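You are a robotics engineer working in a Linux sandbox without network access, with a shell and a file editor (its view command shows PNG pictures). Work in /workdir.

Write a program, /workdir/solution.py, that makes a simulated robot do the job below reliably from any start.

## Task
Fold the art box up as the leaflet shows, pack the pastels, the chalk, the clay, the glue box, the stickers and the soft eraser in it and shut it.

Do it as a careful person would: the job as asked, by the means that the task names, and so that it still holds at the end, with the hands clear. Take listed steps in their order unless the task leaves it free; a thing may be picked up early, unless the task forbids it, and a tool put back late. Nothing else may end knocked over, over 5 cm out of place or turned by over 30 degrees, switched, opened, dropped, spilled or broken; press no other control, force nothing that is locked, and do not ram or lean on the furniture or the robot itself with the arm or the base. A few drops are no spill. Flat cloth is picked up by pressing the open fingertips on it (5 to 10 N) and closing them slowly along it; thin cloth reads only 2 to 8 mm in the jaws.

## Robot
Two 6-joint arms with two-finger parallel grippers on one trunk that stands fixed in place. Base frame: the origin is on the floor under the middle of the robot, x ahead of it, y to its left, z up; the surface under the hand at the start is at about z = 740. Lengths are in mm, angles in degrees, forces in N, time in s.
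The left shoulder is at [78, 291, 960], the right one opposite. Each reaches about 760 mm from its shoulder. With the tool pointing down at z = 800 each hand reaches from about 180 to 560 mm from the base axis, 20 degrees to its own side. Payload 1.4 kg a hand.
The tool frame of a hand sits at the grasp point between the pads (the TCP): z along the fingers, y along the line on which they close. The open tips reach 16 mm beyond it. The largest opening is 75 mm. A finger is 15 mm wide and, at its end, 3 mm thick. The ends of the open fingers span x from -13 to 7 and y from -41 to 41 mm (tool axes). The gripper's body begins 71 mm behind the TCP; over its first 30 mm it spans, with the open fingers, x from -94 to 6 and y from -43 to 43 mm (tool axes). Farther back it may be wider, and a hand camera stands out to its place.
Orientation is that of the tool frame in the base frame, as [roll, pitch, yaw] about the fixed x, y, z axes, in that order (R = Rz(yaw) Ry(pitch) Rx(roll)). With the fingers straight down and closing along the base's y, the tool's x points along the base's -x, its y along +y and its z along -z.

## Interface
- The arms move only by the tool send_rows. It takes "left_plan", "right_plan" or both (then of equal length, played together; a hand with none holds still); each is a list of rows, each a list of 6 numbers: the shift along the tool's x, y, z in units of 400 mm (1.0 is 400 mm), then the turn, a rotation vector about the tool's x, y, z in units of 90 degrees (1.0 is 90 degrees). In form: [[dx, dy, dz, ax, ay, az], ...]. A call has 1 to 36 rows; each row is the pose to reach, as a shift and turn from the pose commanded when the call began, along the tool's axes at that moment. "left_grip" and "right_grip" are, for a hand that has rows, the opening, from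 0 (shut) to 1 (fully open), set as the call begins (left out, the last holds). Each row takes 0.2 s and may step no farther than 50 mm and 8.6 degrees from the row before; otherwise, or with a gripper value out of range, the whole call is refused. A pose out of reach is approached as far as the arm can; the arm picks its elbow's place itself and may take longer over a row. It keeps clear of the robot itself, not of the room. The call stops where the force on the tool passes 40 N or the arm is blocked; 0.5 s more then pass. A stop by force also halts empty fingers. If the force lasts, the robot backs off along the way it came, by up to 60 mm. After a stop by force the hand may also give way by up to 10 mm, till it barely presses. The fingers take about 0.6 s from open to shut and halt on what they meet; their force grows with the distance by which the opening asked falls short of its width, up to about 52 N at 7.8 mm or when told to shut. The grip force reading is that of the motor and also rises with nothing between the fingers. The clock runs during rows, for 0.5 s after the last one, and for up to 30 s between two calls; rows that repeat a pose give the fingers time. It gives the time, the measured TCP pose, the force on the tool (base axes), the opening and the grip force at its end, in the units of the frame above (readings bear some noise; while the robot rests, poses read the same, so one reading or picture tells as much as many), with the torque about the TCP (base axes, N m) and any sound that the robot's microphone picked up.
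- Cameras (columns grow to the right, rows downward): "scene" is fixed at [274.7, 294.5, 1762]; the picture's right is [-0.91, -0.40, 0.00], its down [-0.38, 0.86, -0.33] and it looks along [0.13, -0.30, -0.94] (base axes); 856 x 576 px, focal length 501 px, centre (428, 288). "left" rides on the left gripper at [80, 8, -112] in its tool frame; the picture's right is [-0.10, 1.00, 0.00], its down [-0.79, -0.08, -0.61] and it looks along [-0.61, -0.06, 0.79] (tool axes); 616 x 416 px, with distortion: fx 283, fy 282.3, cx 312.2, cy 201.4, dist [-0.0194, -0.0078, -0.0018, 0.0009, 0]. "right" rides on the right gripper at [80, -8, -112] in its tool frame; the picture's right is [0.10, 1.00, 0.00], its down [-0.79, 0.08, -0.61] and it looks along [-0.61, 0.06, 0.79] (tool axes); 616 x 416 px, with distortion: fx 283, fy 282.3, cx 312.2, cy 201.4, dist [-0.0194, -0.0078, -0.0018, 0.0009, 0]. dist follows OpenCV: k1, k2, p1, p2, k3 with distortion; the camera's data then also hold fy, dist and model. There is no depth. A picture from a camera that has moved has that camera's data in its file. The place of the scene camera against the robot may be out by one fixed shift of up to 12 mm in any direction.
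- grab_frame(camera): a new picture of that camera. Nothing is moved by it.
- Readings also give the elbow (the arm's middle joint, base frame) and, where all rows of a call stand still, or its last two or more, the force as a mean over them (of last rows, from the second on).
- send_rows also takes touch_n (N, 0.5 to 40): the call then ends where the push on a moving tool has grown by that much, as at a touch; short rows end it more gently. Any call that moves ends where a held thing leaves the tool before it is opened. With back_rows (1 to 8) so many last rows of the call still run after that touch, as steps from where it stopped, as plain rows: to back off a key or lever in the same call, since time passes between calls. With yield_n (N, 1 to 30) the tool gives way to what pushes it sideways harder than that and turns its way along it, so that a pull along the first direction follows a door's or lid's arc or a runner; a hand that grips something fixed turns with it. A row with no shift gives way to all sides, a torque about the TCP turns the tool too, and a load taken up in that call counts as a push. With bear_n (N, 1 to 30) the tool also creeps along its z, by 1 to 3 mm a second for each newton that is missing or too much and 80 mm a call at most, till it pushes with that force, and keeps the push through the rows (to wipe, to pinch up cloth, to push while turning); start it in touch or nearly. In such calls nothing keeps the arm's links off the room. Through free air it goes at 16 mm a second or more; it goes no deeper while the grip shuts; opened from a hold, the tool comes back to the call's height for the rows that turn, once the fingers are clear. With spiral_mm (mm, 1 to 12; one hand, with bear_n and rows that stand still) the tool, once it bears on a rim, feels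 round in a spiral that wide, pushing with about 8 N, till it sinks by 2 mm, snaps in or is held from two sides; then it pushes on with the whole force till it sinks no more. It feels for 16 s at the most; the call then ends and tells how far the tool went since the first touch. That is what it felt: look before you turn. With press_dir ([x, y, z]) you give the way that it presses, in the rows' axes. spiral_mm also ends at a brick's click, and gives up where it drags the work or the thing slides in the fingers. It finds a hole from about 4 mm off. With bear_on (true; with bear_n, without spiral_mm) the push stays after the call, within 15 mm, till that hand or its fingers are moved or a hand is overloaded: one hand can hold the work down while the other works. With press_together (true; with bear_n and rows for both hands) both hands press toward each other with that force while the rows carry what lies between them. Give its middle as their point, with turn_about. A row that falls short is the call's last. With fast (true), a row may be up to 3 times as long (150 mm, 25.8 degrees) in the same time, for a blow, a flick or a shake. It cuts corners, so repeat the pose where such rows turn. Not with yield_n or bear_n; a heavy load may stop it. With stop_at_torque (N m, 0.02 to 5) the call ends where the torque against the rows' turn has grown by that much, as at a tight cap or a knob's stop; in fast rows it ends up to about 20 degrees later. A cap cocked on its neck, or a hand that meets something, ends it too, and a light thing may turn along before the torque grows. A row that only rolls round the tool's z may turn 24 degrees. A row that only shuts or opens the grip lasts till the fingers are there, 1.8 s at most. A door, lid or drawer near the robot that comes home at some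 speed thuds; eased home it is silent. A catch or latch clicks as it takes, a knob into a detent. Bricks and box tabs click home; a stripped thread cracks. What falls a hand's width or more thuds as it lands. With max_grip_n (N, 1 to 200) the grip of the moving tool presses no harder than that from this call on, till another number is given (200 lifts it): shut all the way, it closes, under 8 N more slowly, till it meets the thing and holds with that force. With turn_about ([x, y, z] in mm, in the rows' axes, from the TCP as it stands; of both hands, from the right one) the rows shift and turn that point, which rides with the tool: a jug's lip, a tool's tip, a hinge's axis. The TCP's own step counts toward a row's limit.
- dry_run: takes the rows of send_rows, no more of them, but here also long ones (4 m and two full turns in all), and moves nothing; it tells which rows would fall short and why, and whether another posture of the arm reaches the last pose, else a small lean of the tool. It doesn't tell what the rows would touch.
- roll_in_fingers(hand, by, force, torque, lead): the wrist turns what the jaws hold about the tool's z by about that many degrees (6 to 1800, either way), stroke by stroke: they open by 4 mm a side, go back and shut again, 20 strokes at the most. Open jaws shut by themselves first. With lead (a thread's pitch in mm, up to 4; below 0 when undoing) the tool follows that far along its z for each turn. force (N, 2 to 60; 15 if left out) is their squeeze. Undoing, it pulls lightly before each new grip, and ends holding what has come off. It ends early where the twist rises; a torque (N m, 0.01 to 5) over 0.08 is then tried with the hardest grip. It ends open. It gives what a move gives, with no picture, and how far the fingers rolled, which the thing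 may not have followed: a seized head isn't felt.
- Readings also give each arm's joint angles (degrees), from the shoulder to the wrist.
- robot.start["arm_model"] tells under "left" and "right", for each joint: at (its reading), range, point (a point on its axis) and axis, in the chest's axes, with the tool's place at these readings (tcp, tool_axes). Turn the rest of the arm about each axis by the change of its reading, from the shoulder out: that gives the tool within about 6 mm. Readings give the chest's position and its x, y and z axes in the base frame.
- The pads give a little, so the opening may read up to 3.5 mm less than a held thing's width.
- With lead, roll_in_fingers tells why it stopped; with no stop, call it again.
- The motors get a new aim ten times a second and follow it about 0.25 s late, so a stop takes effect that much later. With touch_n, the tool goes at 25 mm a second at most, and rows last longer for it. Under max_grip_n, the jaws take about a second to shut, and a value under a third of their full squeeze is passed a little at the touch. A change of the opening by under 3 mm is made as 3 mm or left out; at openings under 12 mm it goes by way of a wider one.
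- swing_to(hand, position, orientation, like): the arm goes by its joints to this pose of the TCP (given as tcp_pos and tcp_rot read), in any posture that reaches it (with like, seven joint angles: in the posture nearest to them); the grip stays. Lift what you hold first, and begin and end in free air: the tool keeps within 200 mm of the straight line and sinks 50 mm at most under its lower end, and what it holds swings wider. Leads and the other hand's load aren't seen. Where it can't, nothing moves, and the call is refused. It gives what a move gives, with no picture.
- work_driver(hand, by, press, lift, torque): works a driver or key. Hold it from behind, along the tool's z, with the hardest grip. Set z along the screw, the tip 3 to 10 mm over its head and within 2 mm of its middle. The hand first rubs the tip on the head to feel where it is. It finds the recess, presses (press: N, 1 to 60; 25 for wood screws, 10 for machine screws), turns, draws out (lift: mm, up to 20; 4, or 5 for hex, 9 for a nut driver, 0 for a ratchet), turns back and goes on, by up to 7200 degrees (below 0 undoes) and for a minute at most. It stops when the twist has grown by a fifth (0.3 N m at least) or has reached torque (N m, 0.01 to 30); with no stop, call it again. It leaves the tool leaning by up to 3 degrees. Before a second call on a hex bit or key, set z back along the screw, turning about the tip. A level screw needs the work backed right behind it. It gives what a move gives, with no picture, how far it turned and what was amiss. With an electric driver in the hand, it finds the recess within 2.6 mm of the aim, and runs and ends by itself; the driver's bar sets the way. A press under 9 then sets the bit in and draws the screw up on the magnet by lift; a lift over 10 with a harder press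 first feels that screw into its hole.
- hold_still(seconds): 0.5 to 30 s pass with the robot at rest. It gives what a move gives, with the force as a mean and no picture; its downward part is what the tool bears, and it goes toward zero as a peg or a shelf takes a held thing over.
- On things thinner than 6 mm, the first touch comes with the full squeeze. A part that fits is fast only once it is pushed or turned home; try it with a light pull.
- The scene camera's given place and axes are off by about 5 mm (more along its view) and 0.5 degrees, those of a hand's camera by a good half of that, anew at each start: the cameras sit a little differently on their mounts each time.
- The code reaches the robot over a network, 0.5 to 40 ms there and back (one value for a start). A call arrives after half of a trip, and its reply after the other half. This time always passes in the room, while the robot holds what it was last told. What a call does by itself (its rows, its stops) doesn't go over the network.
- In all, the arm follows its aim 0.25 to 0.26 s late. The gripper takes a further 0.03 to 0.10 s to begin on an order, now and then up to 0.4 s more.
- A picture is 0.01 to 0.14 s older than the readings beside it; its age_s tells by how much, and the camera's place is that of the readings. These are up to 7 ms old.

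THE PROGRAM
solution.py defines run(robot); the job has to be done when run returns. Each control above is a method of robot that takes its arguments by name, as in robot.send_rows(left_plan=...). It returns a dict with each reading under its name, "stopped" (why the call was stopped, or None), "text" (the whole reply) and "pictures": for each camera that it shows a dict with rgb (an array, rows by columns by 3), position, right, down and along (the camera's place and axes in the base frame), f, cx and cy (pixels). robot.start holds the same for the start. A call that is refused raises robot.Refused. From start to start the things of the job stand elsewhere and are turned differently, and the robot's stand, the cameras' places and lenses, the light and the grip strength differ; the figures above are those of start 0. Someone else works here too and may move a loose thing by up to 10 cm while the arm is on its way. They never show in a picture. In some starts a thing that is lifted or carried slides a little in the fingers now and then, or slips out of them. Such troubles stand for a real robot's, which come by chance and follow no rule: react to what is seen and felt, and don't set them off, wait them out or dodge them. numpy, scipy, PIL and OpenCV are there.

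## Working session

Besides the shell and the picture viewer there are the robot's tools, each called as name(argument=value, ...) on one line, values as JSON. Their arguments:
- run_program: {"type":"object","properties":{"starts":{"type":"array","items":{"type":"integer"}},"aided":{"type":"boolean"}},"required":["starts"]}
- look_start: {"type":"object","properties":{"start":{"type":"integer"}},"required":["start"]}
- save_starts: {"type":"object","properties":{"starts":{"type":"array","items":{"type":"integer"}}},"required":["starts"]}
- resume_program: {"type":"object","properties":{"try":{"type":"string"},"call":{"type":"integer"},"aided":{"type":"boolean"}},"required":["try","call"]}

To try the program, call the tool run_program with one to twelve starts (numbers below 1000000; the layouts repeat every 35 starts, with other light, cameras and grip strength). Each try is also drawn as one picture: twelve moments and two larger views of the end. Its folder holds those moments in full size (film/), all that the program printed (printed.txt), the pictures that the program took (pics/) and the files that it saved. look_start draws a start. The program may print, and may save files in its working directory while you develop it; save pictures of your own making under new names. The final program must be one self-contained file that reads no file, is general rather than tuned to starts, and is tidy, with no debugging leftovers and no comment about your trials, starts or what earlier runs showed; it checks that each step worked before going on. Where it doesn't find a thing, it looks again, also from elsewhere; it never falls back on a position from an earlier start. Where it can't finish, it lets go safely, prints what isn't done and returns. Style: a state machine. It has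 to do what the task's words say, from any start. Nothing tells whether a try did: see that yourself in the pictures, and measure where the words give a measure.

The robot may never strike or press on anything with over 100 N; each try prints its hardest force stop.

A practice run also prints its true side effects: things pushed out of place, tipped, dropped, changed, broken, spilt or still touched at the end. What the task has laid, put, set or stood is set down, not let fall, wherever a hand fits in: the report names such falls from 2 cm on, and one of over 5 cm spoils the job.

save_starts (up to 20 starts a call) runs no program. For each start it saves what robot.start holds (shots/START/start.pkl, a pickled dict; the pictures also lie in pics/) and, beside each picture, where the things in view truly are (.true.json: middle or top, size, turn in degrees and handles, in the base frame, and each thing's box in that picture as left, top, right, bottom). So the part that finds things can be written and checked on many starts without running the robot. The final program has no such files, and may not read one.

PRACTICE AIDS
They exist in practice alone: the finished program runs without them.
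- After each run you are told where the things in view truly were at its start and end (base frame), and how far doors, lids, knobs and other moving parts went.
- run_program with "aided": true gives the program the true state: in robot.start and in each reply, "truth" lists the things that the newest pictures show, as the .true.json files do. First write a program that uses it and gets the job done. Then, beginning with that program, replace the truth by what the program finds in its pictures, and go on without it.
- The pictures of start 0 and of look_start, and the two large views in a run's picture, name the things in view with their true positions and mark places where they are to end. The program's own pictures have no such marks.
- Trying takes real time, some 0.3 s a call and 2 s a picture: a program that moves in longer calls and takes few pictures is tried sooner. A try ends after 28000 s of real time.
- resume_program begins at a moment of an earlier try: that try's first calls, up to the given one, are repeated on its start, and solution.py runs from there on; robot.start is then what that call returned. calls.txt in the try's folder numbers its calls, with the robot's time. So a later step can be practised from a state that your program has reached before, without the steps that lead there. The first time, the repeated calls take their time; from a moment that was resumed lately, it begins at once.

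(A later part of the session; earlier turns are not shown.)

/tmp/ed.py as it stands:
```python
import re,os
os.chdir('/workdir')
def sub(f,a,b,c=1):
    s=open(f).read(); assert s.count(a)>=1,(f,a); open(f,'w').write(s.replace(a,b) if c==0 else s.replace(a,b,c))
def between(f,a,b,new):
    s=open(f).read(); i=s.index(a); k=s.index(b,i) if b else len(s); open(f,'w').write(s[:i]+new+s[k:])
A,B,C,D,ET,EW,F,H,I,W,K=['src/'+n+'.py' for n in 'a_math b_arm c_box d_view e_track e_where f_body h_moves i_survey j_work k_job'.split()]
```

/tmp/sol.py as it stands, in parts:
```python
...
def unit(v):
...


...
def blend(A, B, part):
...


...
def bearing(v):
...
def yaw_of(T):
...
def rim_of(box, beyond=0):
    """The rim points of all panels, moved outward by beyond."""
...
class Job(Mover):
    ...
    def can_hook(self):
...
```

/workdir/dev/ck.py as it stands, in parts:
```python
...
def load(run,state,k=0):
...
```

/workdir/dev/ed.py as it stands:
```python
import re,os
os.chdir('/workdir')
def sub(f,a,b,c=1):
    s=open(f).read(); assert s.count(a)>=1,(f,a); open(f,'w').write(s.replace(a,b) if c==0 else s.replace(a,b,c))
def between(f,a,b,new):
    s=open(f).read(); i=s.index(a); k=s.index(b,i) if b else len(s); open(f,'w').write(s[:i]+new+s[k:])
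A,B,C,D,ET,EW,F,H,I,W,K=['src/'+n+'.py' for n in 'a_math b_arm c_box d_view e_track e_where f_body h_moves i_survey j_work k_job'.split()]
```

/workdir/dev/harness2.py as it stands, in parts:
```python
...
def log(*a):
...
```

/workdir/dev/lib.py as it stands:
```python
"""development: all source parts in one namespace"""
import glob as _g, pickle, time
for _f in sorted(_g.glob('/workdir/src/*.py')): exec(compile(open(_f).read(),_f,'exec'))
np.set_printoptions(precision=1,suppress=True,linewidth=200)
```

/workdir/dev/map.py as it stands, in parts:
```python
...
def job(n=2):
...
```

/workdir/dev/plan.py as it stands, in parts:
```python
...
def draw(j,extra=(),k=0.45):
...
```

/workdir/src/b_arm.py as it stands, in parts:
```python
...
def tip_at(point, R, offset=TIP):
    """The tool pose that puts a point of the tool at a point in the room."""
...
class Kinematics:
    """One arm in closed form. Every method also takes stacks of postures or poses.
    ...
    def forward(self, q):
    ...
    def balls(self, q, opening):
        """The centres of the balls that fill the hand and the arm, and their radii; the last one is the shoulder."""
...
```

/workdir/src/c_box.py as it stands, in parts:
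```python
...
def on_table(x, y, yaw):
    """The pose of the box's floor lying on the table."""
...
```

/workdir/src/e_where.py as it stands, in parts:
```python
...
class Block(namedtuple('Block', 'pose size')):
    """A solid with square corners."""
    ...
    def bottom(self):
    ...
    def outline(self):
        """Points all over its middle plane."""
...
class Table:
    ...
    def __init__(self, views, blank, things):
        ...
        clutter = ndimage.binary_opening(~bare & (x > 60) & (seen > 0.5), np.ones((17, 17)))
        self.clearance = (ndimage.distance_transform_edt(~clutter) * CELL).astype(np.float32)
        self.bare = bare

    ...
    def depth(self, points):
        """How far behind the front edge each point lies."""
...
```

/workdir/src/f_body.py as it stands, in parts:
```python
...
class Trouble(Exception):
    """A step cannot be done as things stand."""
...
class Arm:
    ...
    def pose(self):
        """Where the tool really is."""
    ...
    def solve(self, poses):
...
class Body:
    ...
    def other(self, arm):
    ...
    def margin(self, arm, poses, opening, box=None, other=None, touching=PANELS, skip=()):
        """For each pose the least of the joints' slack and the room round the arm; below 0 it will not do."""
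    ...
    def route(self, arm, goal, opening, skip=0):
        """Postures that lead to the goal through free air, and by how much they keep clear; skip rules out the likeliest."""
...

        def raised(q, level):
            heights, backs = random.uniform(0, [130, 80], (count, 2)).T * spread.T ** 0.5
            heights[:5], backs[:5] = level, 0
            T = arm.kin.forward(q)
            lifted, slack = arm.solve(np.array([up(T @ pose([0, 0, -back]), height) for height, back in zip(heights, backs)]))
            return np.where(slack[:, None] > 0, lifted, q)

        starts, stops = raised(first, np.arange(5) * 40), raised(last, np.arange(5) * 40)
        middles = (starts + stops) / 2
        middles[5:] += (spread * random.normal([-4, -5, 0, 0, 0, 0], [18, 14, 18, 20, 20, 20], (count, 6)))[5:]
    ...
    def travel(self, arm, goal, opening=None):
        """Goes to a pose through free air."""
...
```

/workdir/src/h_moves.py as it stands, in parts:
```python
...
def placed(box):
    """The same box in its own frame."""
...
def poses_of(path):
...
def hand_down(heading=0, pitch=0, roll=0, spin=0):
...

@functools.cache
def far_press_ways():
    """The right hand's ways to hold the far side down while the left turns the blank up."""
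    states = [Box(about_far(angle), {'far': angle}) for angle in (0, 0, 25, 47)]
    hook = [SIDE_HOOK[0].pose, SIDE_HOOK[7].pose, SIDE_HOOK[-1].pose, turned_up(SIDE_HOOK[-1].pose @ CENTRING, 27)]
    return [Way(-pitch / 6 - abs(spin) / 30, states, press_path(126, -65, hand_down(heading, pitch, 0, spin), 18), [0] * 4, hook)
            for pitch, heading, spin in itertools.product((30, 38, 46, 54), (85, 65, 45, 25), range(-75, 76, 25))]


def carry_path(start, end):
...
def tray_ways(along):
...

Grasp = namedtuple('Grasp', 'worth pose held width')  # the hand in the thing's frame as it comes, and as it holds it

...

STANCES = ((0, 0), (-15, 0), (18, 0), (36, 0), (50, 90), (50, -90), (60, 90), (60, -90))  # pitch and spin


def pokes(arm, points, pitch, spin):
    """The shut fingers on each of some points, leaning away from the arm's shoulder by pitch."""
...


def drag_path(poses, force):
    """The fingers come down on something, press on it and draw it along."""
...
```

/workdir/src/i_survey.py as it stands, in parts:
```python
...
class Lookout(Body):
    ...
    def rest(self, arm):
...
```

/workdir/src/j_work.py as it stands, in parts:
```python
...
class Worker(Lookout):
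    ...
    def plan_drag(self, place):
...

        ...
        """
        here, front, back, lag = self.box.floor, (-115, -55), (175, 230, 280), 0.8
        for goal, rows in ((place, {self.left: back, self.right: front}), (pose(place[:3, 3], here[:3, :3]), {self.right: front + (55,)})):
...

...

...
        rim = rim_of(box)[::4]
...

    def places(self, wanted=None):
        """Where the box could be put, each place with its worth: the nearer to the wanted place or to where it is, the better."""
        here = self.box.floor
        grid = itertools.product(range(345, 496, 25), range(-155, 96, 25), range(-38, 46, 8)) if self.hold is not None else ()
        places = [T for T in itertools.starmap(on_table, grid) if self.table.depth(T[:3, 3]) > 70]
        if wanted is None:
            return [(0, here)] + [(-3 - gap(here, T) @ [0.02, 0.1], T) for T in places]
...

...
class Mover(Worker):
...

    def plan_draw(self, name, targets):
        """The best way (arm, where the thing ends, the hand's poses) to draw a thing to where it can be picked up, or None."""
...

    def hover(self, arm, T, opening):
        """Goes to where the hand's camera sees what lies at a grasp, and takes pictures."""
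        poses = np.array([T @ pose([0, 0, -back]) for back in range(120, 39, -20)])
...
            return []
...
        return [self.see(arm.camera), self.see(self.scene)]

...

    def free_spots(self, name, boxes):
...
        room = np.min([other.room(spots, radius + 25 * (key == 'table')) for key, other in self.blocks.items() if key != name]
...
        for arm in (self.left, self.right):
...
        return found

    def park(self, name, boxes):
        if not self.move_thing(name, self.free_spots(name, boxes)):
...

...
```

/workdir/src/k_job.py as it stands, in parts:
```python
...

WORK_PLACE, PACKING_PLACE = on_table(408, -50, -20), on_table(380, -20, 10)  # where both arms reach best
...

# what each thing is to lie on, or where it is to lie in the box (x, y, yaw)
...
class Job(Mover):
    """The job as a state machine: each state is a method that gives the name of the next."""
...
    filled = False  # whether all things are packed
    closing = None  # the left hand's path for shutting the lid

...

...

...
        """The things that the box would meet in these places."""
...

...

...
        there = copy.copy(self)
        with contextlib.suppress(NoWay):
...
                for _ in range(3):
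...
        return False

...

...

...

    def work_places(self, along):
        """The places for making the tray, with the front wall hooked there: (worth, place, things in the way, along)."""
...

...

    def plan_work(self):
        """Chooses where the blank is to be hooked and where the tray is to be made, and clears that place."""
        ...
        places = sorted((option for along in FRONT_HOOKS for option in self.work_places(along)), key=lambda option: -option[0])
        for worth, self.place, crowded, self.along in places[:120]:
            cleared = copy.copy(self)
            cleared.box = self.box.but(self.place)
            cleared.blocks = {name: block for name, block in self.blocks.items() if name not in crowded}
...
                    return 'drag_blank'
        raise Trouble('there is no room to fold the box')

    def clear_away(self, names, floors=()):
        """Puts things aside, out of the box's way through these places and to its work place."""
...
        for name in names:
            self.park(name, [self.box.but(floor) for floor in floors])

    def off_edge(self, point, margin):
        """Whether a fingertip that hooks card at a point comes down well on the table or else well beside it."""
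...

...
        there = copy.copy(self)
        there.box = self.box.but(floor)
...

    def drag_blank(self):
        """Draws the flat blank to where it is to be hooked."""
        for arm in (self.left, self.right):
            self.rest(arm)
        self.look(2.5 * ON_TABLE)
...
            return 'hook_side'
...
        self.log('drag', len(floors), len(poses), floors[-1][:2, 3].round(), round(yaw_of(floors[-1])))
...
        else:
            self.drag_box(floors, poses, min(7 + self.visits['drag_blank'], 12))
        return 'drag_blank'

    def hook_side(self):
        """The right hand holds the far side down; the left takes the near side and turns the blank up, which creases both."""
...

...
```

```bash
cd /workdir/dev; python3 - <<'E'
from ed import *
between(K,"    def in_the_way(self, floors):","    def work_places(",'''    def in_the_way(self, floors, margin=14):
        """The things that the box would meet in these places."""
        rim = rim_of(placed(self.box))[::3]
        rim = np.vstack([app(floor, rim) for floor in floors])
        return [name for name in THINGS if name in self.blocks and self.blocks[name].room(rim, 0).min() < margin]

    def passing(self, stops):
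        """The places through which the blank passes on its way by some stops."""
        return [blend(a, b, part) for a, b in zip([self.box.floor] + stops, stops) for part in np.linspace(0, 1, 7)[1:]]

    def can_drag(self, stops):
        there = copy.copy(self)
        with contextlib.suppress(NoWay):
            for stop in stops:
                for _ in range(3):
                    if (gap(there.box.floor, stop) > NEARLY).any():
                        there.box = there.box.but(there.plan_drag(stop)[0][-1])
            return (gap(there.box.floor, stops[-1]) <= NEARLY).all()
        return False

    def plan_stops(self, start):
        """The stops on the blank's way to where it is hooked, with a detour if that spares moving a thing."""
        here, rim = self.box.floor, rim_of(placed(self.box))[::3]
        detours = [pose(blend(here, start, 0.5)[:3, 3] + [x, y, 0], blend(here, start, turn)[:3, :3])
                   for x, y in itertools.product(range(-100, 101, 25), range(-120, 121, 40)) for turn in (0.25, 0.5, 0.75, 1)]
        detours = [T for T in detours if self.table.depth(app(T, [0, 50, 0])) > 50 and self.table.room(app(T, rim), 0).min() > 10]

        def cost(stops):
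            floors = self.passing(stops)
            length = sum(gap(a, b) @ [1, 3] for a, b in zip([here] + stops, stops))
            return length + 120 * len(stops) + sum(120 * len(self.in_the_way(floors, margin)) for margin in (5, 22))

        routes = sorted([[start]] + [[T, start] for T in detours], key=cost)
        return next((stops for stops in routes[:8] if len(stops) == 1 or self.can_drag(stops)), [start])

''')
between(K,"        for worth, self.place, crowded, self.along in places[:120]:","    def off_edge(",'''        for worth, self.place, crowded, self.along in places[:120]:
            cleared = copy.copy(self)
            cleared.box = self.box.but(self.place)
            cleared.blocks = {name: block for name, block in self.blocks.items() if name not in crowded}
            if all(cleared.best_way(self.right, ways) for ways in tray_ways(self.along)[::-1]):
                starts = [(shift, pose(shift * self.table.pose[:3, 0]) @ self.place) for shift in range(-36, 49, 12)]
                ease, start = max(((cleared.hooking(start, 23) - abs(shift) / 8, start) for shift, start in starts), key=lambda pair: pair[0])
                if ease > -np.inf:
                    self.stops = self.plan_stops(start)
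                    names = [name for name in THINGS if name in self.in_the_way(self.passing(self.stops), 22) + self.cramping(self.place, self.along)]
                    self.log('work', round(worth, 1), self.place[:2, 3], round(yaw_of(self.place)), [(*T[:2, 3].round().astype(int).tolist(), round(yaw_of(T))) for T in self.stops], crowded, names, self.along)
                    self.clear_away(names)
                    return 'drag_blank'
        raise Trouble('there is no room to fold the box')

    def clear_away(self, names, floors=()):
        """Puts things aside, out of the box's way through these places and to its work place."""
        floors = [self.box.floor, *floors, *self.passing(self.stops), self.place, self.place @ pose([0, -70, 0])]
        for name in names:
            self.park(name, [self.box.but(floor) for floor in floors])

''')
between(K,"    def can_hook(self, floor, margin):","    def hook_side(",'''    def hooking(self, floor, margin):
        """How easily the hands can take the blank up where its floor is and carry it to the work place; -inf if not at all."""
        there = copy.copy(self)
        there.box = self.box.but(floor)
        if (self.off_edge(app(floor, SIDE_EDGE[:3, 3]), margin) and there.room_for(there.box) > -8
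                and there.margin(self.left, carry_path(floor, self.place), 20, skip=[*PANELS, 'partner']).min() > 4):
            return (there.best_way(self.right, far_press_ways()) or [-np.inf])[0]
        return -np.inf

    def drag_blank(self):
        """Draws the flat blank to where it is to be hooked."""
        for arm in (self.left, self.right):
            self.rest(arm)
        self.look(2.5 * ON_TABLE)
        if (gap(self.box.floor, self.stops[-1]) < NEARLY).all() and self.hooking(self.box.floor, 11) > -np.inf:
            self.stops = self.stops[-1:]
            return 'hook_side'
        if len(self.stops) > 1 and (gap(self.box.floor, self.stops[0]) < NEARLY).all():
            self.stops.pop(0)
        floors, poses = self.plan_drag(self.stops[0])
        self.log('drag', len(floors), len(poses), floors[-1][:2, 3].round(), round(yaw_of(floors[-1])))
        if self.in_the_way(floors[1:], 5):
            self.clear_away(self.in_the_way(floors[1:], 5), floors)
        else:
            self.drag_box(floors, poses, min(7 + self.visits['drag_blank'], 12))
        return 'drag_blank'

''')
between(K,"        hand = self.right.kin.hand(HOOK_OPENING)\n","    def plan_work(",'''        rim = rim_of(placed(self.box))[::3]
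        for place, worth in zip(places[slack > 2], np.minimum(slack[slack > 2], 7)):
            dragged = np.vstack([app(blend(self.box.floor, place, part), rim) for part in (0.25, 0.5, 0.75, 1)])
            room = min(table.room(dragged[-len(rim):], -10).min(),
                       table.depth(app(place, [(-10, -87, 0), (-10, 87, 0), (along - 20, -215, 0)])).min())
            overhang = max(-table.depth(app(place, [(-101, -87, 0), (-101, 87, 0)])).min(), 0)
            if room > 12:
                rooms = {name: block.room(dragged, 0).min() for name, block in self.blocks.items() if name in THINGS}
                crowded = {name for name in rooms if rooms[name] < 22}.union(self.cramping(place, along))
                room = min([room, 36] + [rooms[name] for name in rooms if name not in crowded])
                worth += room / 6 - overhang / 10 - along / 30 - gap(place, WORK_PLACE) @ [0.04, 0.2] - 4 * len(crowded)
                yield worth, place, crowded, along

    def cramping(self, place, along):
        """The things that would be in the right hand's way as it makes the tray at a place."""
        low = low_sweep(along)
        return [name for name in THINGS if name in self.blocks and self.blocks[name].room(app(place, low[:, :3]), low[:, 3]).min() < 14]

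''')
sub(H,'''Grasp = namedtuple(''','''@functools.cache
def low_sweep(along):
    """The balls (x, y, z, radius) of the right hand that pass low over the table as it makes the tray."""
    hand = Kinematics('right').hand(HOOK_OPENING)
    swept = np.vstack([np.c_[app(T, hand[:, :3]), hand[:, 3]] for ways in tray_ways(along)[:4] for T in poses_of(ways[0].path)])
    return swept[swept[:, 2] - swept[:, 3] < 30]


Grasp = namedtuple(''')
sub(K,"    start = place = along = None  # where the blank is hooked, where the tray is made, and where its front wall is hooked\n",
      "    stops = None  # the places to which the blank is still to be drawn; it is hooked at the last\n    place = along = None  # where the tray is made, and where its front wall is hooked\n")
sub(K,"# where both arms reach best\n","# where both arms reach best\nNEARLY = np.array([30, 7])  # how near the blank has to be drawn to a place\n")
# parking
between(W,"    def free_spots(self, name, boxes):","    def park(",'''    def free_spots(self, name, boxes):
        """The best places (worth, pose) for a thing, clear of the box in these states: on the table, or else on another thing."""
        block, found = self.blocks[name], []
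        radius, height = np.hypot(*block.size[:2]) / 2, block.size[2] / 2
        spots = np.array(list(itertools.product(range(130, 631, 20), range(-700, 701, 20), [TABLE + height])))
        room = np.min([other.room(spots, radius + 25 * (key == 'table')) for key, other in self.blocks.items() if key != name]
                      + [box.room(spots, radius + 10) for box in boxes] + [self.table.depth(spots) - radius + 5], 0)
        for arm in (self.left, self.right):
            stretch = np.maximum(np.abs(np.linalg.norm((spots - arm.kin.base)[:, :2], axis=1) - 420) - 70, 0)
            worth = np.where(room > 20, np.minimum(room, 40) / 4 - stretch / 10 - np.linalg.norm(spots - block.pose[:3, 3], axis=1) / 60, -99)
            found += [(worth[k], pose(spots[k], Rz(yaw))) for k in np.argsort(-worth)[:25] if room[k] > 20 for yaw in range(0, 360, 90)]
        for key, base in self.blocks.items():
            if key in THINGS and key != name and base.size[1] >= 30 and base.bottom() < TABLE + 2 and not self.riders(key):
                T = base.pose @ pose([0, 0, base.size[2] / 2 + height])
                if min(box.room(Block(T, block.size).outline() * [1, 1, 0] + [0, 0, TABLE], 0).min() for box in boxes) > 25:
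                    found += [(-12 - gap(T, block.pose)[0] / 60, T @ pose(R=Rz(yaw))) for yaw in (0, 180)]
        return found

''')
sub(W,'''        self.travel(arm, poses[np.argmax(np.minimum(self.margin(arm, poses, opening), 8))], opening)
        return''','''        margins = np.minimum(self.margin(arm, poses, opening), 8)
        if margins.max() < 0:
            return []
        self.travel(arm, poses[margins.argmax()], opening)
        return''')
sub(W,"        return [(min(self.room_for(self.box.but(T)), 40) / 5 - gap(wanted, T) @ [0.1, 0.25], T) for T in [here] + places]",
'''        return [(self.leeway(self.box.but(T)) - gap(wanted, T) @ [0.1, 0.25], T) for T in [here] + places]''')
sub(W,"    def places(self, wanted=None):",'''    def leeway(self, box):
        """What it is worth that a box leaves room round itself, and over each thing for a hand."""
        rim = rim_of(box)[::4]
        return min(self.room_for(box), 40) / 5 + sum(min(block.room(rim * [1, 1, 0] + [0, 0, block.pose[2, 3]], 0).min() - 60, 0) / 4 for block in self.things())

    def places(self, wanted=None):''')
E
python3 all.py - 4 7 6 10 28 32 > /tmp/all.txt; cut -c1-900 /tmp/all.txt | sed 's/array//g; s/\[front_ears\] plan -\?[0-9]* //g'
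```

```text
4 (13s) [plan_work] work -14.7 [ 400. -130.] -15 [(400, -130, -15)] {'chalk', 'clay', 'pastels'} ['pastels', 'chalk', 'clay'] 0 draw pastels [653.  64.] [596.  45.] FAIL the pastels cannot be moved to a better place
7 (27s) [plan_work] work -6.7 [ 400. -130.] -15 [(279, -276, -28), (400, -130, -15)] {'clay'} [] 0 [drag_blank] drag 8 2 [ 314. -304.] -45 [drag_blank] drag 9 2 [ 279. -276.] -28 [drag_blank] drag 9 2 [ 390. -141.] -16 [hook_side] plan 7 [back_ears] plan 13 [back_ears] plan 6 (([ 420., -130.]), 26) [raise_lid] plan 5 (([ 445., -130.]), -6) [fold_wings] plan 12 (([ 470., -130.]), -6) [fold_wings] plan 14 (([ 470., -130.]), 26) [fold_wings] plan 16 [fold_wings] plan 19 [fold_flap] plan 5 (([ 445., -105.]), -14) [set_box] plan 9 (([ 445., -105.]), 10) [pack] route right -28 FAIL there is no free way for the right arm
6 (53s) [plan_work] work 8.5 [385. -66.] -25 [(385, -66, -25)] set() [] 30 [drag_blank] drag 9 2 [385. -66.] -25 [hook_side] plan 7 [back_ears] plan 13 [back_ears] plan 5 (([ 345., -130.]), 10) [raise_lid] plan 5 (([ 445., -130.]), -6) [fold_wings] plan 12 (([ 470., -130.]), -6) [fold_wings] plan 14 (([ 470., -130.]), 26) [fold_wings] plan 16 [fold_wings] plan 19 [fold_flap] plan 5 (([470., -55.]), -6) [set_box] plan 14 (([370., -80.]), 10) [lower_lid] plan 12
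10 (53s) [plan_work] work 5.2 [ 385. -146.] -15 [(385, -146, -15)] set() ['pastels'] 0 [drag_blank] drag 9 2 [ 389. -148.] -7 [drag_blank] drag 9 2 [ 385. -146.] -15 [hook_side] plan 7 [back_ears] plan 11 [back_ears] plan 7 (([ 345., -155.]), 10) [raise_lid] plan 5 (([ 445., -130.]), -6) [fold_wings] plan 12 (([ 470., -130.]), -6) [fold_wings] plan 14 (([ 470., -130.]), 26) [fold_wings] plan 16 [fold_wings] plan 19 [fold_flap] plan 5 (([470., -55.]), -6) [set_box] plan 13 (([370., -80.]), 10) [lower_lid] plan 12
28 (46s) [plan_work] work 2.5 [415. -98.] -15 [(415, -98, -15)] {'soft eraser'} ['soft eraser'] 0 [drag_blank] drag 9 2 [437. -93.] -7 [drag_blank] drag 9 2 [415. -98.] -15 [hook_side] plan 7 [back_ears] plan 13 [back_ears] plan 6 (([420., -80.]), 18) [raise_lid] plan 5 (([ 445., -130.]), -6) [fold_wings] plan 12 (([ 470., -130.]), -6) [fold_wings] plan 14 (([ 470., -130.]), 26) [fold_wings] plan 16 [fold_wings] plan 19 [fold_flap] plan 5 (([470., -55.]), -6) [set_box] plan 16 (([395., -55.]), 10) [lower_lid] plan 12
32 (58s) [plan_work] work 7.3 [400. -50.] -20 [(424, -50, -20)] {'stickers'} ['stickers', 'clay'] 0 [drag_blank] drag 9 2 [425. -34.] -12 [drag_blank] drag 9 2 [424. -50.] -20 [hook_side] plan 7 [back_ears] plan 13 [back_ears] plan 7 (([345., -55.]), 2) [raise_lid] plan 9 [fold_wings] plan 11 (([345., -55.]), -22) [fold_wings] plan 13 (([345., -80.]), 2) [fold_wings] plan 13 (([345., -80.]), 10) [fold_wings] plan 19 [fold_flap] plan 8 (([345., -80.]), -14) [set_box] plan 19 (([370., -30.]), 10) [lower_lid] plan 12
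```

```bash
cd /workdir/dev; cat > /tmp/t.py <<'E'
import sys; sys.path.insert(0,'/workdir/dev')
from plan import *
j=job(4); j.visits=Counter(); start=on_table(400,-130,-15); here=j.box.floor; rim=rim_of(placed(j.box))[::3]
print({n:(b.pose[:2,3].round(),round(b.room(app(here,rim),0).min()),round(b.room(app(start,rim),0).min())) for n,b in j.blocks.items() if n in THINGS})
R=[]
for x,y,turn in itertools.product(range(-100,101,25),range(-160,121,40),(0.25,.5,.75,1,1.3,1.6)):
    T=pose(blend(here,start,.5)[:3,3]+[x,y,0],blend(here,start,turn)[:3,:3]); F=j.passing([T,start]); P=np.vstack([app(f,rim) for f in F])
    r={n[:4]:round(b.room(P,0).min()) for n,b in j.blocks.items() if n in THINGS and n!='clay'}
    R.append((min(r.values()),T[:2,3].round(),round(yaw_of(T)),round(j.table.depth(app(T,[0,50,0]))),round(j.table.room(app(T,rim),0).min()),r))
for r in sorted(R,key=lambda r:-r[0])[:8]: print(r)
print()
for r in [r for r in sorted(R,key=lambda r:-r[0]) if r[3]>50][:5]: print(r)
j=job(7); j.visits=Counter(); state='plan_work'
try:
    while state: j.visits[state]+=1; state=getattr(j,state)()
except Trouble: print(''.join(traceback.format_exc().splitlines(True)[-12:]))
print(harness2.LOG[0].getvalue()[-900:]); print(j.right.pose[:3,3],j.right.q,j.right.load)
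cv2.imwrite('/tmp/a.png',draw(j,k=.6)); pickle.dump({k:v for k,v in j.__dict__.items() if k not in('robot','see')},open('/tmp/fake/107.pkl','wb'))
E
python3 /tmp/t.py
```

```text
{'pastels': (array([653.,  64.]), 108, 3), 'glue box': (array([  88., -512.]), 110, 236), 'stickers': (array([ 216., -611.]), 87, 287), 'chalk': (array([702., -84.]), 24, 85), 'clay': (array([505.,   8.]), 39, -1), 'soft eraser': (array([ 337., -622.]), 44, 273)}
(3, array([ 310., -368.]), -32, 160, 109, {'past': 3, 'glue': 10, 'stic': 36, 'chal': 39, 'soft': 17})
(3, array([ 310., -368.]), -26, 156, 106, {'past': 3, 'glue': 24, 'stic': 31, 'chal': 39, 'soft': 14})
(3, array([ 310., -368.]), -21, 151, 104, {'past': 3, 'glue': 34, 'stic': 33, 'chal': 40, 'soft': 12})
(3, array([ 310., -368.]), -15, 147, 105, {'past': 3, 'glue': 28, 'stic': 34, 'chal': 40, 'soft': 24})
(3, array([ 310., -368.]), -8, 142, 106, {'past': 3, 'glue': 27, 'stic': 31, 'chal': 41, 'soft': 28})
(3, array([ 310., -368.]), -1, 137, 97, {'past': 3, 'glue': 36, 'stic': 23, 'chal': 42, 'soft': 29})
(3, array([ 310., -328.]), -32, 132, 137, {'past': 3, 'glue': 40, 'stic': 59, 'chal': 34, 'soft': 36})
(3, array([ 310., -328.]), -26, 127, 134, {'past': 3, 'glue': 31, 'stic': 69, 'chal': 35, 'soft': 37})

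(3, array([ 310., -368.]), -32, 160, 109, {'past': 3, 'glue': 10, 'stic': 36, 'chal': 39, 'soft': 17})
(3, array([ 310., -368.]), -26, 156, 106, {'past': 3, 'glue': 24, 'stic': 31, 'chal': 39, 'soft': 14})
(3, array([ 310., -368.]), -21, 151, 104, {'past': 3, 'glue': 34, 'stic': 33, 'chal': 40, 'soft': 12})
(3, array([ 310., -368.]), -15, 147, 105, {'past': 3, 'glue': 28, 'stic': 34, 'chal': 40, 'soft': 24})
(3, array([ 310., -368.]), -8, 142, 106, {'past': 3, 'glue': 27, 'stic': 31, 'chal': 41, 'soft': 28})
  File "/tmp/t.py", line 15, in <module>
    while state: j.visits[state]+=1; state=getattr(j,state)()
                                           ~~~~~~~~~~~~~~~~^^
  File "/workdir/src/k_job.py", line 412, in pack
    if self.move_thing(name, slots):
       ~~~~~~~~~~~~~~~^^^^^^^^^^^^^
  File "/workdir/src/j_work.py", line 370, in move_thing
    self.travel(arm, up(T, OVER_WALLS))
    ~~~~~~~~~~~^^^^^^^^^^^^^^^^^^^^^^^^
  File "/workdir/src/f_body.py", line 188, in travel
    raise NoWay(f'there is no free way for the {arm.name} arm')
lib.NoWay: there is no free way for the right arm

.  0.] [-0. -0. -0.] F [ 0.9 -0.3  0.5] w 2
plan 16
  grip: l tip [133.1 244.7  91.3] err [-0.  0. -0.] [0. 0. 0.] F [ 0.9 -0.3  0.5] w 2
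  bent: l tip [ 84.8 186.4 156.6] err [-0.  0. -0.] [0. 0. 0.] F [ 0.9 -0.3  0.5] w 2
plan 19
  grip: l tip [108.8 227.7 120.8] err [-0.  0.  0.] [0. 0. 0.] F [ 0.9 -0.3  0.5] w 2
  bent: l tip [ 64.  200.9 143.1] err [-0.  0. -0.] [0. 0. 0.] F [ 0.9 -0.3  0.5] w 2
plan 5 (array([ 445., -105.]), -14)
  grip: l tip [ -0.  301.5 124.1] err [-0. -0.  0.] [-0.  0.  0.] F [0.9 0.3 0.5] w 2
  bent: l tip [ -0.  269.4  48.5] err [-0.  0. -0.] [0. 0. 0.] F [0.9 0.3 0.5] w 2
plan 9 (array([ 445., -105.]), 10)
  route right -4
  pick glue box right [0. 0.]
  at glue box: r tip [-166.1 -561.7    3. ] err [-0.  0. -0.] [0. 0. 0.] F [-0.5 -0.  -0.5] w 66.0
  lifted: r tip [-166.1 -561.7   43.1] err [-0.  0. -0.] [0. 0. 0.] F [-0.5 -0.  -0.5] w 40
  route right -28

[ 376.8 -685.1  798.1] [-50.3  58.8  56.9  52.5  88.6  -9.2] Load(name='glue box', pose=array([[-1. ,  0. , -0.2, -1.2],
       [ 0. ,  1. ,  0. ,  0. ],
       [ 0.2,  0. , -1. ,  8.6],
       [ 0. ,  0. ,  0. ,  1. ]]), size=(72, 40, 20))
```

```bash
cd /workdir/dev; cat > /tmp/t.py <<'E'
import sys; sys.path.insert(0,'/workdir/dev')
from plan import *
j=job(107); a=j.right
j.blocks['glue box']=Block(a.pose@a.load.pose,a.load.size); slots=j.slots('glue box'); del j.blocks['glue box']
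for _,T in slots:
    goal=up(T@inv(a.load.pose),OVER_WALLS)
    if a.solve(goal)[1]<0: continue
    way,spare=j.route(a,goal,40); print(goal[:3,3],a.solve(goal)[0],spare)
    for q in way[::3]:
        c,r=a.kin.balls(q,40); t=j.table.room(c[:-1],r[:-1]); print(q.round(),a.kin.forward(q)[:3,3].round(),round(j.room(a,q,40)),'table',round(t.min()),t.argmin(),'skip table',round(j.room(a,q,40,skip=['table'])),'no partner',round(j.room(a,q,40,skip=['table','partner'])))
E
python3 /tmp/t.py
```

```text
[493.8 -99.4 822.9] [ 25.8  52.8  62.6  61.7  78.1 -73.9] -28.0
[-47.  59.  57.  53.  88. -12.] [ 394. -668.  799.] -4 table -4 49 skip table 36 no partner 36
[-39.  58.  58.  54.  87. -19.] [ 442. -611.  803.] -8 table -8 43 skip table 36 no partner 36
[-30.  57.  58.  55.  86. -27.] [ 481. -549.  806.] -8 table -8 49 skip table 37 no partner 37
[-21.  56.  59.  56.  85. -34.] [ 511. -483.  809.] -8 table -8 49 skip table 38 no partner 38
[-12.  56.  60.  57.  83. -42.] [ 531. -412.  812.] 38 table 43 49 skip table 38 no partner 38
[ -4.  55.  60.  58.  82. -49.] [ 540. -340.  815.] 39 table 102 49 skip table 39 no partner 39
[  5.  54.  61.  59.  81. -56.] [ 539. -266.  818.] 39 table 167 49 skip table 39 no partner 39
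[ 14.  54.  62.  60.  80. -64.] [ 527. -193.  820.] 3 table 207 40 skip table 3 no partner 3
[ 23.  53.  62.  61.  79. -71.] [ 504. -122.  822.] 21 table 220 53 skip table 21 no partner 21
[492.8 -93.6 822.9] [ 24.5  54.3  59.8  69.5 101.4 104.7] -28.0
[-48.  59.  57.  53.  89.  -5.] [ 394. -667.  799.] 0 table 0 49 skip table 36 no partner 36
[-40.  58.  57.  55.  90.   7.] [ 439. -607.  803.] -8 table -8 43 skip table 36 no partner 36
[-32.  58.  58.  57.  92.  19.] [ 476. -544.  806.] -8 table -8 49 skip table 37 no partner 37
[-24.  57.  58.  59.  93.  31.] [ 504. -479.  809.] -8 table -8 49 skip table 37 no partner 37
[-16.  57.  58.  60.  95.  44.] [ 524. -411.  812.] 23 table 23 49 skip table 38 no partner 38
[-8. 56. 59. 62. 96. 56.] [ 534. -344.  815.] 38 table 74 49 skip table 38 no partner 38
[ 0. 56. 59. 64. 97. 68.] [ 536. -277.  817.] 38 table 132 49 skip table 38 no partner 38
[ 8. 55. 59. 66. 99. 80.] [ 529. -212.  819.] 6 table 190 30 skip table 6 no partner 6
[ 16.  55.  59.  68. 100.  93.] [ 515. -151.  821.] 4 table 218 53 skip table 4 no partner 4
[ 24.  54.  60.  69. 101. 105.] [493. -94. 823.] 30 table 222 53 skip table 30 no partner 30
```

View /tmp/a.png

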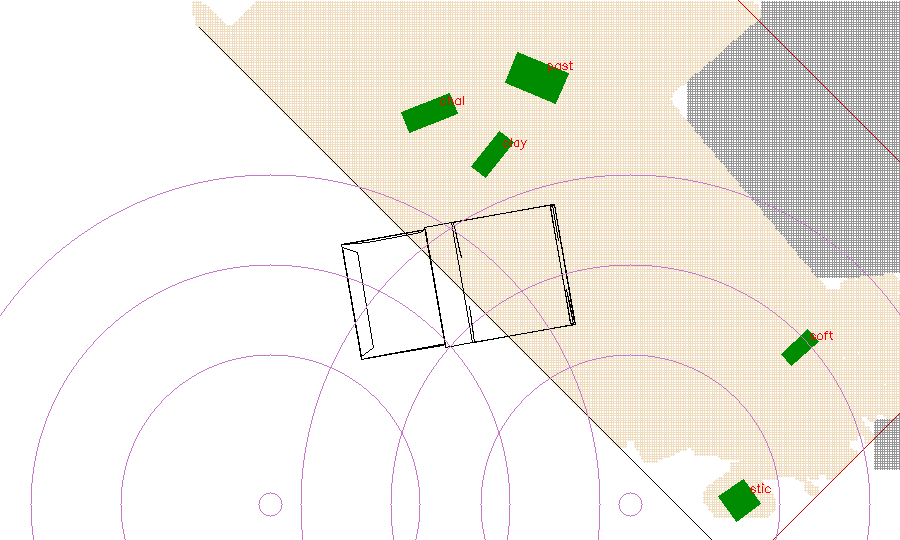

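```bash
cd /workdir/dev; python3 - <<'E'
from ed import *
sub(EW,"self.clearance = (ndimage.distance_transform_edt(~clutter) * CELL).astype(np.float32)","self.clearance = CELL * np.float32(ndimage.distance_transform_edt(~clutter) - ndimage.distance_transform_edt(clutter))")
between(F,"        def raised(q, level):","        starts, stops =",'''        def raised(q, level):
            moves = random.uniform([0, 0, -60], [130, 80, 130], (count, 3)) * spread ** 0.5
            moves[:5] = np.outer(level, [1, 0, 0])
            T = arm.kin.forward(q)
            inward = unit((arm.kin.base - T[:3, 3]) * [1, 1, 0])
            lifted, slack = arm.solve(np.array([up(pose(max(pull, 0) * inward) @ T @ pose([0, 0, -back]), height) for height, back, pull in moves]))
            return np.where(slack[:, None] > 0, lifted, q)

''')
sub(K,'''        for name in names:
            self.park(name, [self.box.but(floor) for floor in floors])
''','''        boxes = [self.box.but(floor) for floor in floors]
        while names:
            name, *names = sorted(names, key=lambda name: not self.plan_move(name, self.free_spots(name, boxes)))
            self.park(name, boxes)
''')
sub(W,"for T in [here] + places]","for T in [here] + places\n                if T is here or self.table.depth(app(T, BALANCE)) > 25]")
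sub(W,"        return [(self.leeway(self.box.but(T)) - gap(wanted, T) @ [0.1, 0.25], T) for T in [here] + places\n                if T is here or self.table.depth(app(T, BALANCE)) > 25]",
"        return [(self.leeway(self.box.but(T)) - gap(wanted, T) @ [0.1, 0.25] + min(self.table.depth(app(T, [0, 100, 0])) - 35, 0), T)\n                for T in [here] + places]")
sub(W,'''each place with its worth: the nearer to the wanted place or to where it is, the better."""''','''each place with its worth: the nearer to the wanted place or to where it is, the better.

        At a wanted place it is let go, so the table has to reach under its back wall, where the lid weighs on it.
        """''')
sub(W,"range(345, 496, 25), range(-155, 96, 25), range(-38, 46, 8)","range(345, 521, 25), range(-180, 96, 25), range(-38, 46, 8)")
E
python3 all.py - 4 7 > /tmp/all.txt; cut -c1-1300 /tmp/all.txt | sed 's/array//g; s/\[front_ears\] plan -\?[0-9]* //g'
```

```text
4 (16s) [plan_work] work -14.7 [ 400. -130.] -15 [(400, -130, -15)] {'clay', 'chalk', 'pastels'} ['pastels', 'chalk', 'clay'] 0 draw pastels [653.  64.] [575.   2.] draw chalk [702. -84.] [597.   9.] FAIL the chalk cannot be moved to a better place
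7 (41s) [plan_work] work -6.7 [ 400. -130.] -15 [(279, -276, -28), (400, -130, -15)] {'clay'} [] 0 [drag_blank] drag 8 2 [ 314. -304.] -45 [drag_blank] drag 9 2 [ 279. -276.] -28 [drag_blank] drag 9 2 [ 390. -141.] -16 [hook_side] plan 7 [back_ears] plan 13 [back_ears] plan 6 (([ 370., -180.]), 18) [raise_lid] plan 5 (([ 395., -180.]), -14) [fold_wings] plan 16 [fold_wings] plan 14 (([ 395., -180.]), 10) [fold_wings] plan 16 [fold_wings] plan 18 [fold_flap] plan 6 (([ 445., -105.]), -14) [set_box] plan -1 (([ 420., -180.]), 10) [pack] draw pastels [ 771. -144.] [ 661. -287.] CLOSE right -1 [351.9 -25.5  19.1] CLOSE right -1 [ 218.9 -146.8   19.1] draw pastels [ 661. -287.] [ 493. -352.] [pack] draw chalk [713.  35.] [657.  58.] CLOSE left -1 [325.9 160.9  23.1] CLOSE left -1 [275.  192.7  23.1] draw chalk [657.  58.] [600.  39.] FAIL the stickers cannot be moved to a better place
```

```bash
cd /workdir/dev; python3 - <<'E'
from ed import *
sub(H,"STANCES = ((0, 0), (-15, 0), (18, 0), (36, 0), (50, 90), (50, -90), (60, 90), (60, -90))  # pitch and spin",
      "STANCES = ((0, 0), (-15, 0), (18, 0), (36, 0), (50, 90), (50, -90), (60, 90), (60, -90))  # pitch and spin\nCLOSE_STANCES = ((-28, 0), (-28, 70), (-28, -70), (-42, 0), (-42, 70), (-42, -70))")
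sub(K,'''            floors = self.passing(stops)
            length = sum(gap(a, b) @ [1, 3] for a, b in zip([here] + stops, stops))
            return length + 120 * len(stops) + sum(120 * len(self.in_the_way(floors, margin)) for margin in (5, 22))
''','''            met = [self.blocks[name] for margin in (5, 22) for name in self.in_the_way(self.passing(stops), margin)]
            bother = sum(60 + min(stretch(arm, block.pose[:3, 3]) for arm in (self.left, self.right)) for block in met)
            return bother + sum(120 + gap(a, b) @ [1, 3] for a, b in zip([here] + stops, stops))
''')
sub(H,"def pokes(arm, points, pitch, spin):",'''def stretch(arm, points):
    """How much nearer to an arm's shoulder or farther from it points lie than is best for it."""
    return np.abs(np.linalg.norm((points - arm.kin.base)[..., :2], axis=-1) - 420)


def pokes(arm, points, pitch, spin):''')
sub(W,'''            stretch = np.maximum(np.abs(np.linalg.norm((spots - arm.kin.base)[:, :2], axis=1) - 420) - 70, 0)
            worth = np.where(room > 20, np.minimum(room, 40) / 4 - stretch / 10 - np.linalg.norm(spots - block.pose[:3, 3], axis=1) / 60, -99)
''','''            worth = np.minimum(room, 40) / 4 - np.maximum(stretch(arm, spots), 70) / 10 - np.linalg.norm(spots - block.pose[:3, 3], axis=1) / 60
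            worth[room <= 20] = -np.inf
''')
sub(W,"found += [(-12 - gap(T, block.pose)[0] / 60,","found += [(-18 - gap(T, block.pose)[0] / 60,")
between(W,"    def plan_draw(self, name, targets):","    def hover(",'''    def slides(self, name):
        """The free ways (worth, shifts, arm) along which one of the arms might draw a thing over the table."""
        others = [other.room for key, other in self.blocks.items() if key != name] + [functools.partial(self.box.room, skip=['floor'])]
        outline = self.blocks[name].outline()
        crowding = min([room(outline, 0).min() for room in others] + [self.table.depth(outline).min() - 10])
        for turn, length in itertools.product(range(0, 360, 15), (25, 60, 100, 140, 180)):
            shifts = np.linspace(0, length, 7)[:, None] * Rz(turn)[:, 0]
            swept = outline + shifts[1:, None]
            rooms = np.min([room(swept, 0) for room in others] + [self.table.depth(swept) - 10], (0, 2))
            for arm in (self.left, self.right):
                awkward = stretch(arm, swept[-1].mean(0)) / 12 + max(stretch(arm, outline.mean(0)) - 250, 0) / 6
                if rooms.min() > min(10, crowding - 1):
                    yield min(rooms[-1], 40) / 3 + min(rooms.min(), 25) / 3 - awkward - length / 50, shifts, arm

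    def plan_draw(self, name, targets):
        """The best way (arm, where the thing ends, the hand's poses) to draw a thing toward where it can be picked up, or None."""
        block, fallback = self.blocks[name], None
        reach = np.divide(block.size[:2], 2) - 12

        def awkward(block):
            return min(stretch(arm, block.pose[:3, 3]) for arm in (self.left, self.right))

        def ways(arm, shifts):
            toward = unit((arm.kin.base - block.pose[:3, 3]) * [1, 1, 0]) @ block.pose[:3, :2]
            handles = [np.clip(part * toward, -reach, reach) for part in (0, 30, -30)]
            for handle, stance in itertools.product(handles, STANCES + CLOSE_STANCES):
                poses = pokes(arm, app(block.pose, [*handle, block.size[2] / 2]) + shifts, *stance)
                margin = arm.solve(poses)[1].min() > 3 and self.thing_margin(arm, poses, 0, name).min()
                if margin > 3:
                    yield min(margin, 15) - abs(stance[0]) / 6 - np.linalg.norm(handle) / 4, poses

        for _, shifts, arm in sorted(self.slides(name), key=lambda slide: -slide[0])[:60]:
            _, poses = max(ways(arm, shifts), key=lambda way: way[0], default=(0, None))
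            end = Block(pose(shifts[-1]) @ block.pose, block.size)
            if poses is not None and self.plan_move(name, targets, end):
                return arm, end, poses
            if poses is not None and awkward(end) < awkward(block) - 35:
                fallback = fallback or (arm, end, poses)
        return fallback

''')
E
python3 all.py - 4 7 > /tmp/all.txt; cut -c1-1500 /tmp/all.txt | sed 's/array//g; s/\[front_ears\] plan -\?[0-9]* //g'
```

```text
4 (19s) [plan_work] work -14.7 [ 400. -130.] -15 [(400, -130, -15)] {'pastels', 'chalk', 'clay'} ['pastels', 'chalk', 'clay'] 0 draw pastels [653.  64.] [566.  14.] draw chalk [702. -84.] [603.  15.] FAIL the chalk cannot be moved to a better place
7 (48s) [plan_work] work -6.7 [ 400. -130.] -15 [(279, -276, -28), (400, -130, -15)] {'clay'} [] 0 [drag_blank] drag 8 2 [ 314. -304.] -45 [drag_blank] drag 9 2 [ 279. -276.] -28 [drag_blank] drag 9 2 [ 390. -141.] -16 [hook_side] plan 7 [back_ears] plan 13 [back_ears] plan 6 (([ 370., -180.]), 18) [raise_lid] plan 5 (([ 395., -180.]), -14) [fold_wings] plan 16 [fold_wings] plan 14 (([ 395., -180.]), 10) [fold_wings] plan 16 [fold_wings] plan 18 [fold_flap] plan 6 (([ 445., -105.]), -14) [set_box] plan -1 (([ 420., -180.]), 10) [pack] draw pastels [ 771. -144.] [ 644. -271.] [pack] draw chalk [713.  35.] [655.  51.] CLOSE left -1 [325.9 160.9  23.1] CLOSE left -1 [271.5 186.2  23.1] draw chalk [655.  51.] [597.  35.] draw chalk [597.  35.] [567. -17.] [pack] FAIL the stickers cannot be moved to a better place
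```

```bash
cd /workdir/dev; cat > /tmp/t.py <<'E'
import sys; sys.path.insert(0,'/workdir/dev')
from plan import *
j=job(7); a=j.right; b=j.blocks['stickers']; print(b.pose[:3,3],j.table.walls,j.table.depth(b.pose[:3,3]))
for st in STANCES+CLOSE_STANCES:
    P=pokes(a,[app(b.pose,[0,0,10])],*st); q,s=a.solve(P); c,r=a.kin.balls(q[0],0)
    print(st,q[0].round(),round(s[0]),round(j.room(a,q[0],0,touching=['floor'],skip=['stickers'])),'no table',round(j.room(a,q[0],0,touching=['floor'],skip=['stickers','table'])),'trunk',round(Block(pose(TRUNK.mean(0)),TRUNK[1]-TRUNK[0]).room(c[:-1],r[:-1]+12).min()))
j=job(4); j.visits=Counter(); start=on_table(400,-130,-15); here=j.box.floor
for T in (on_table(310,-328,-26),on_table(335,-288,-26),on_table(360,-248,-26)):
    print([j.in_the_way(j.passing([T,start]),m) for m in (5,22)],j.can_drag([T,start]),sum(120+gap(a,b)@[1,3] for a,b in zip([here,T],[T,start])))
print([j.in_the_way(j.passing([start]),m) for m in (5,22)],120+gap(here,start)@[1,3])
E
python3 /tmp/t.py; cd /workdir; python3 -c "
import cv2,numpy as np
a=[cv2.imread(f'shots/{n}/pics/000_scene.png') for n in (4,7)]; cv2.imwrite('/tmp/a.png',np.hstack(a))"
```

```text
[  67. -482.  750.] [(array([ 0.7, -0.7,  0. ]), np.float64(975.8073580374356)), (array([-0.7, -0.7,  0. ]), np.float64(379.0092347159895))] 80.20162287141459
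(0, 0) [-88.  12. 145.  24.  91.   0.] 30 -35 no table -35 trunk -35
(-15, 0) [-88.  26. 130.  40.  91.   0.] 45 -52 no table -18 trunk -18
(18, 0) [-88.  -5. 163.   5.  91.  -0.] 12 -62 no table -62 trunk -62
(36, 0) [-88. -20. 180. -16.  91.  -0.] -5 -54 no table -54 trunk -54
(50, 90) [ -43. -220.  190.  170.  123.  -58.] -132 -82 no table -82 trunk -82
(50, -90) [-133. -218.  190.  168.   57.   57.] -130 -86 no table -86 trunk -86
(60, 90) [ -29. -230.  183.  185.  138.  -51.] -142 -75 no table -75 trunk -75
(60, -90) [-148. -230.  184.  186.   42.   49.] -142 -75 no table -75 trunk -75
(-28, 0) [-88.  38. 117.  53.  91.   0.] 35 -83 no table -5 trunk -5
(-28, 70) [-79.  33. 123.  52.  87. -62.] 36 -27 no table 21 trunk 21
(-28, -70) [-96.  33. 123.  52.  95.  63.] 36 -104 no table 22 trunk 22
(-42, 0) [-88.  52. 103.  67.  91.   0.] 21 -109 no table 25 trunk 25
(-42, 70) [-80.  46. 110.  67.  86. -64.] 21 -56 no table 34 trunk 34
(-42, -70) [-95.  46. 110.  67.  96.  65.] 21 -132 no table 35 trunk 35
[['pastels', 'clay'], ['pastels', 'clay']] False 642.4087636339111
[['pastels', 'clay'], ['pastels', 'clay']] False 594.8422073258462
[['pastels', 'clay'], ['pastels', 'chalk', 'clay']] True 565.6534447933507
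[['pastels', 'chalk', 'clay'], ['pastels', 'chalk', 'clay']] 425.53849511115254
```

View /tmp/a.png

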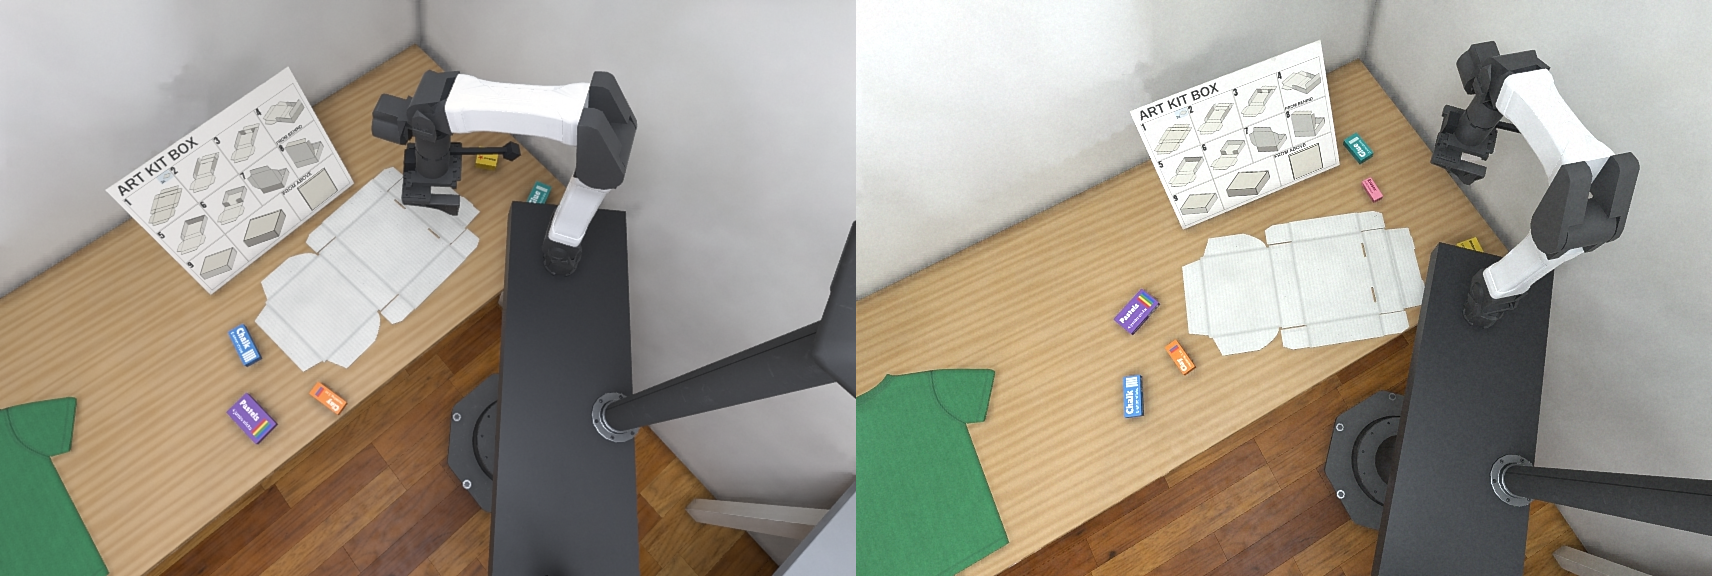

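```bash
cd /workdir/dev; python3 - <<'E'
from ed import *
between(H,"STANCES = (","def stretch(",'''# How the fingers may stand on something: how far they point away from the shoulder, the hand's spin, and the lean's bearing.
STANCES = [(pitch, 0, 0) for pitch in (0, -15, 18, 36)] + list(itertools.product((50, 60), (90, -90), [0]))
CLOSE_STANCES = list(itertools.product((-20, -35), (0, 60, -60), (0, 50, -50)))


''')
between(H,"def pokes(arm, points, pitch, spin):","def drag_path(",'''def pokes(arm, points, pitch, spin, turn):
    """The shut fingers on each of some points, in one stance."""
    return np.array([tip_at(point + [0, 0, 4 * abs(sin(pitch))], hand_down(bearing(point - arm.kin.base) + turn, pitch, 0, spin))
                     for point in points])


''')
sub(W,"(-115, -55), (175, 230, 280), 0.8","(-115, -55), (113, 175, 230, 280), 0.8")
sub(W,"yield min(margin, 15) - abs(stance[0]) / 6 - np.linalg.norm(handle) / 4, poses","yield min(margin, 15) - np.abs(stance) @ [0.17, 0.01, 0.03] - np.linalg.norm(handle) / 4, poses")
E
python3 all.py - 4 7 > /tmp/all.txt; cut -c1-1500 /tmp/all.txt | sed 's/array//g; s/\[front_ears\] plan -\?[0-9]* //g'
```

```text
4 (43s) [plan_work] work -14.7 [ 400. -130.] -15 [(410, -328, -15), (400, -130, -15)] {'pastels', 'chalk', 'clay'} ['pastels', 'clay'] 0 draw pastels [653.  64.] [566.  14.] [drag_blank] drag 9 2 [ 410. -328.] -15 [drag_blank] drag 9 2 [ 401. -145.] -15 CLOSE right -76 [-70.3 102.8   1.4] [hook_side] plan 7 [back_ears] plan 13 [back_ears] plan 6 (([ 370., -180.]), 18) [raise_lid] plan 5 (([ 395., -180.]), -14) [fold_wings] plan 16 [fold_wings] plan 14 (([ 395., -180.]), 10) [fold_wings] plan 16 [fold_wings] plan 18 [fold_flap] plan 6 (([ 445., -105.]), -14) [set_box] plan -1 (([ 420., -180.]), 10) [pack] draw chalk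 [702. -84.] [ 632. -205.] [pack] draw glue box [  88. -512.] [ 268. -512.] [lower_lid] plan 8 (([ 395., -155.]), 10)
7 (47s) [plan_work] work -6.7 [ 400. -130.] -15 [(279, -276, -28), (400, -130, -15)] {'clay'} [] 0 [drag_blank] drag 9 2 [ 307. -299.] -42 [drag_blank] drag 9 2 [ 279. -276.] -28 [drag_blank] drag 9 2 [ 390. -141.] -16 CLOSE right -19 [137.2 118.4   1.4] [hook_side] plan 7 [back_ears] plan 13 [back_ears] plan 6 (([ 370., -180.]), 18) [raise_lid] plan 5 (([ 395., -180.]), -14) [fold_wings] plan 16 [fold_wings] plan 14 (([ 395., -180.]), 10) [fold_wings] plan 16 [fold_wings] plan 18 [fold_flap] plan 6 (([ 445., -105.]), -14) [set_box] plan -1 (([ 420., -180.]), 10) [pack] draw pastels [ 771. -144.] [ 644. -271.] [pack] draw chalk [713.  35.] [655.  51.] CLOSE left -1 [325.9 160.9  23.1] CLOSE left -1 [271.5 186.2  23.1] draw chalk [655.  51.] [597.  35.] draw chalk [597.  35.] [567. -17.] [pack] draw stickers [  67. -482.] [ 194. -609.] [lower_lid] plan 8 (([ 395., -155.]), 10)
```

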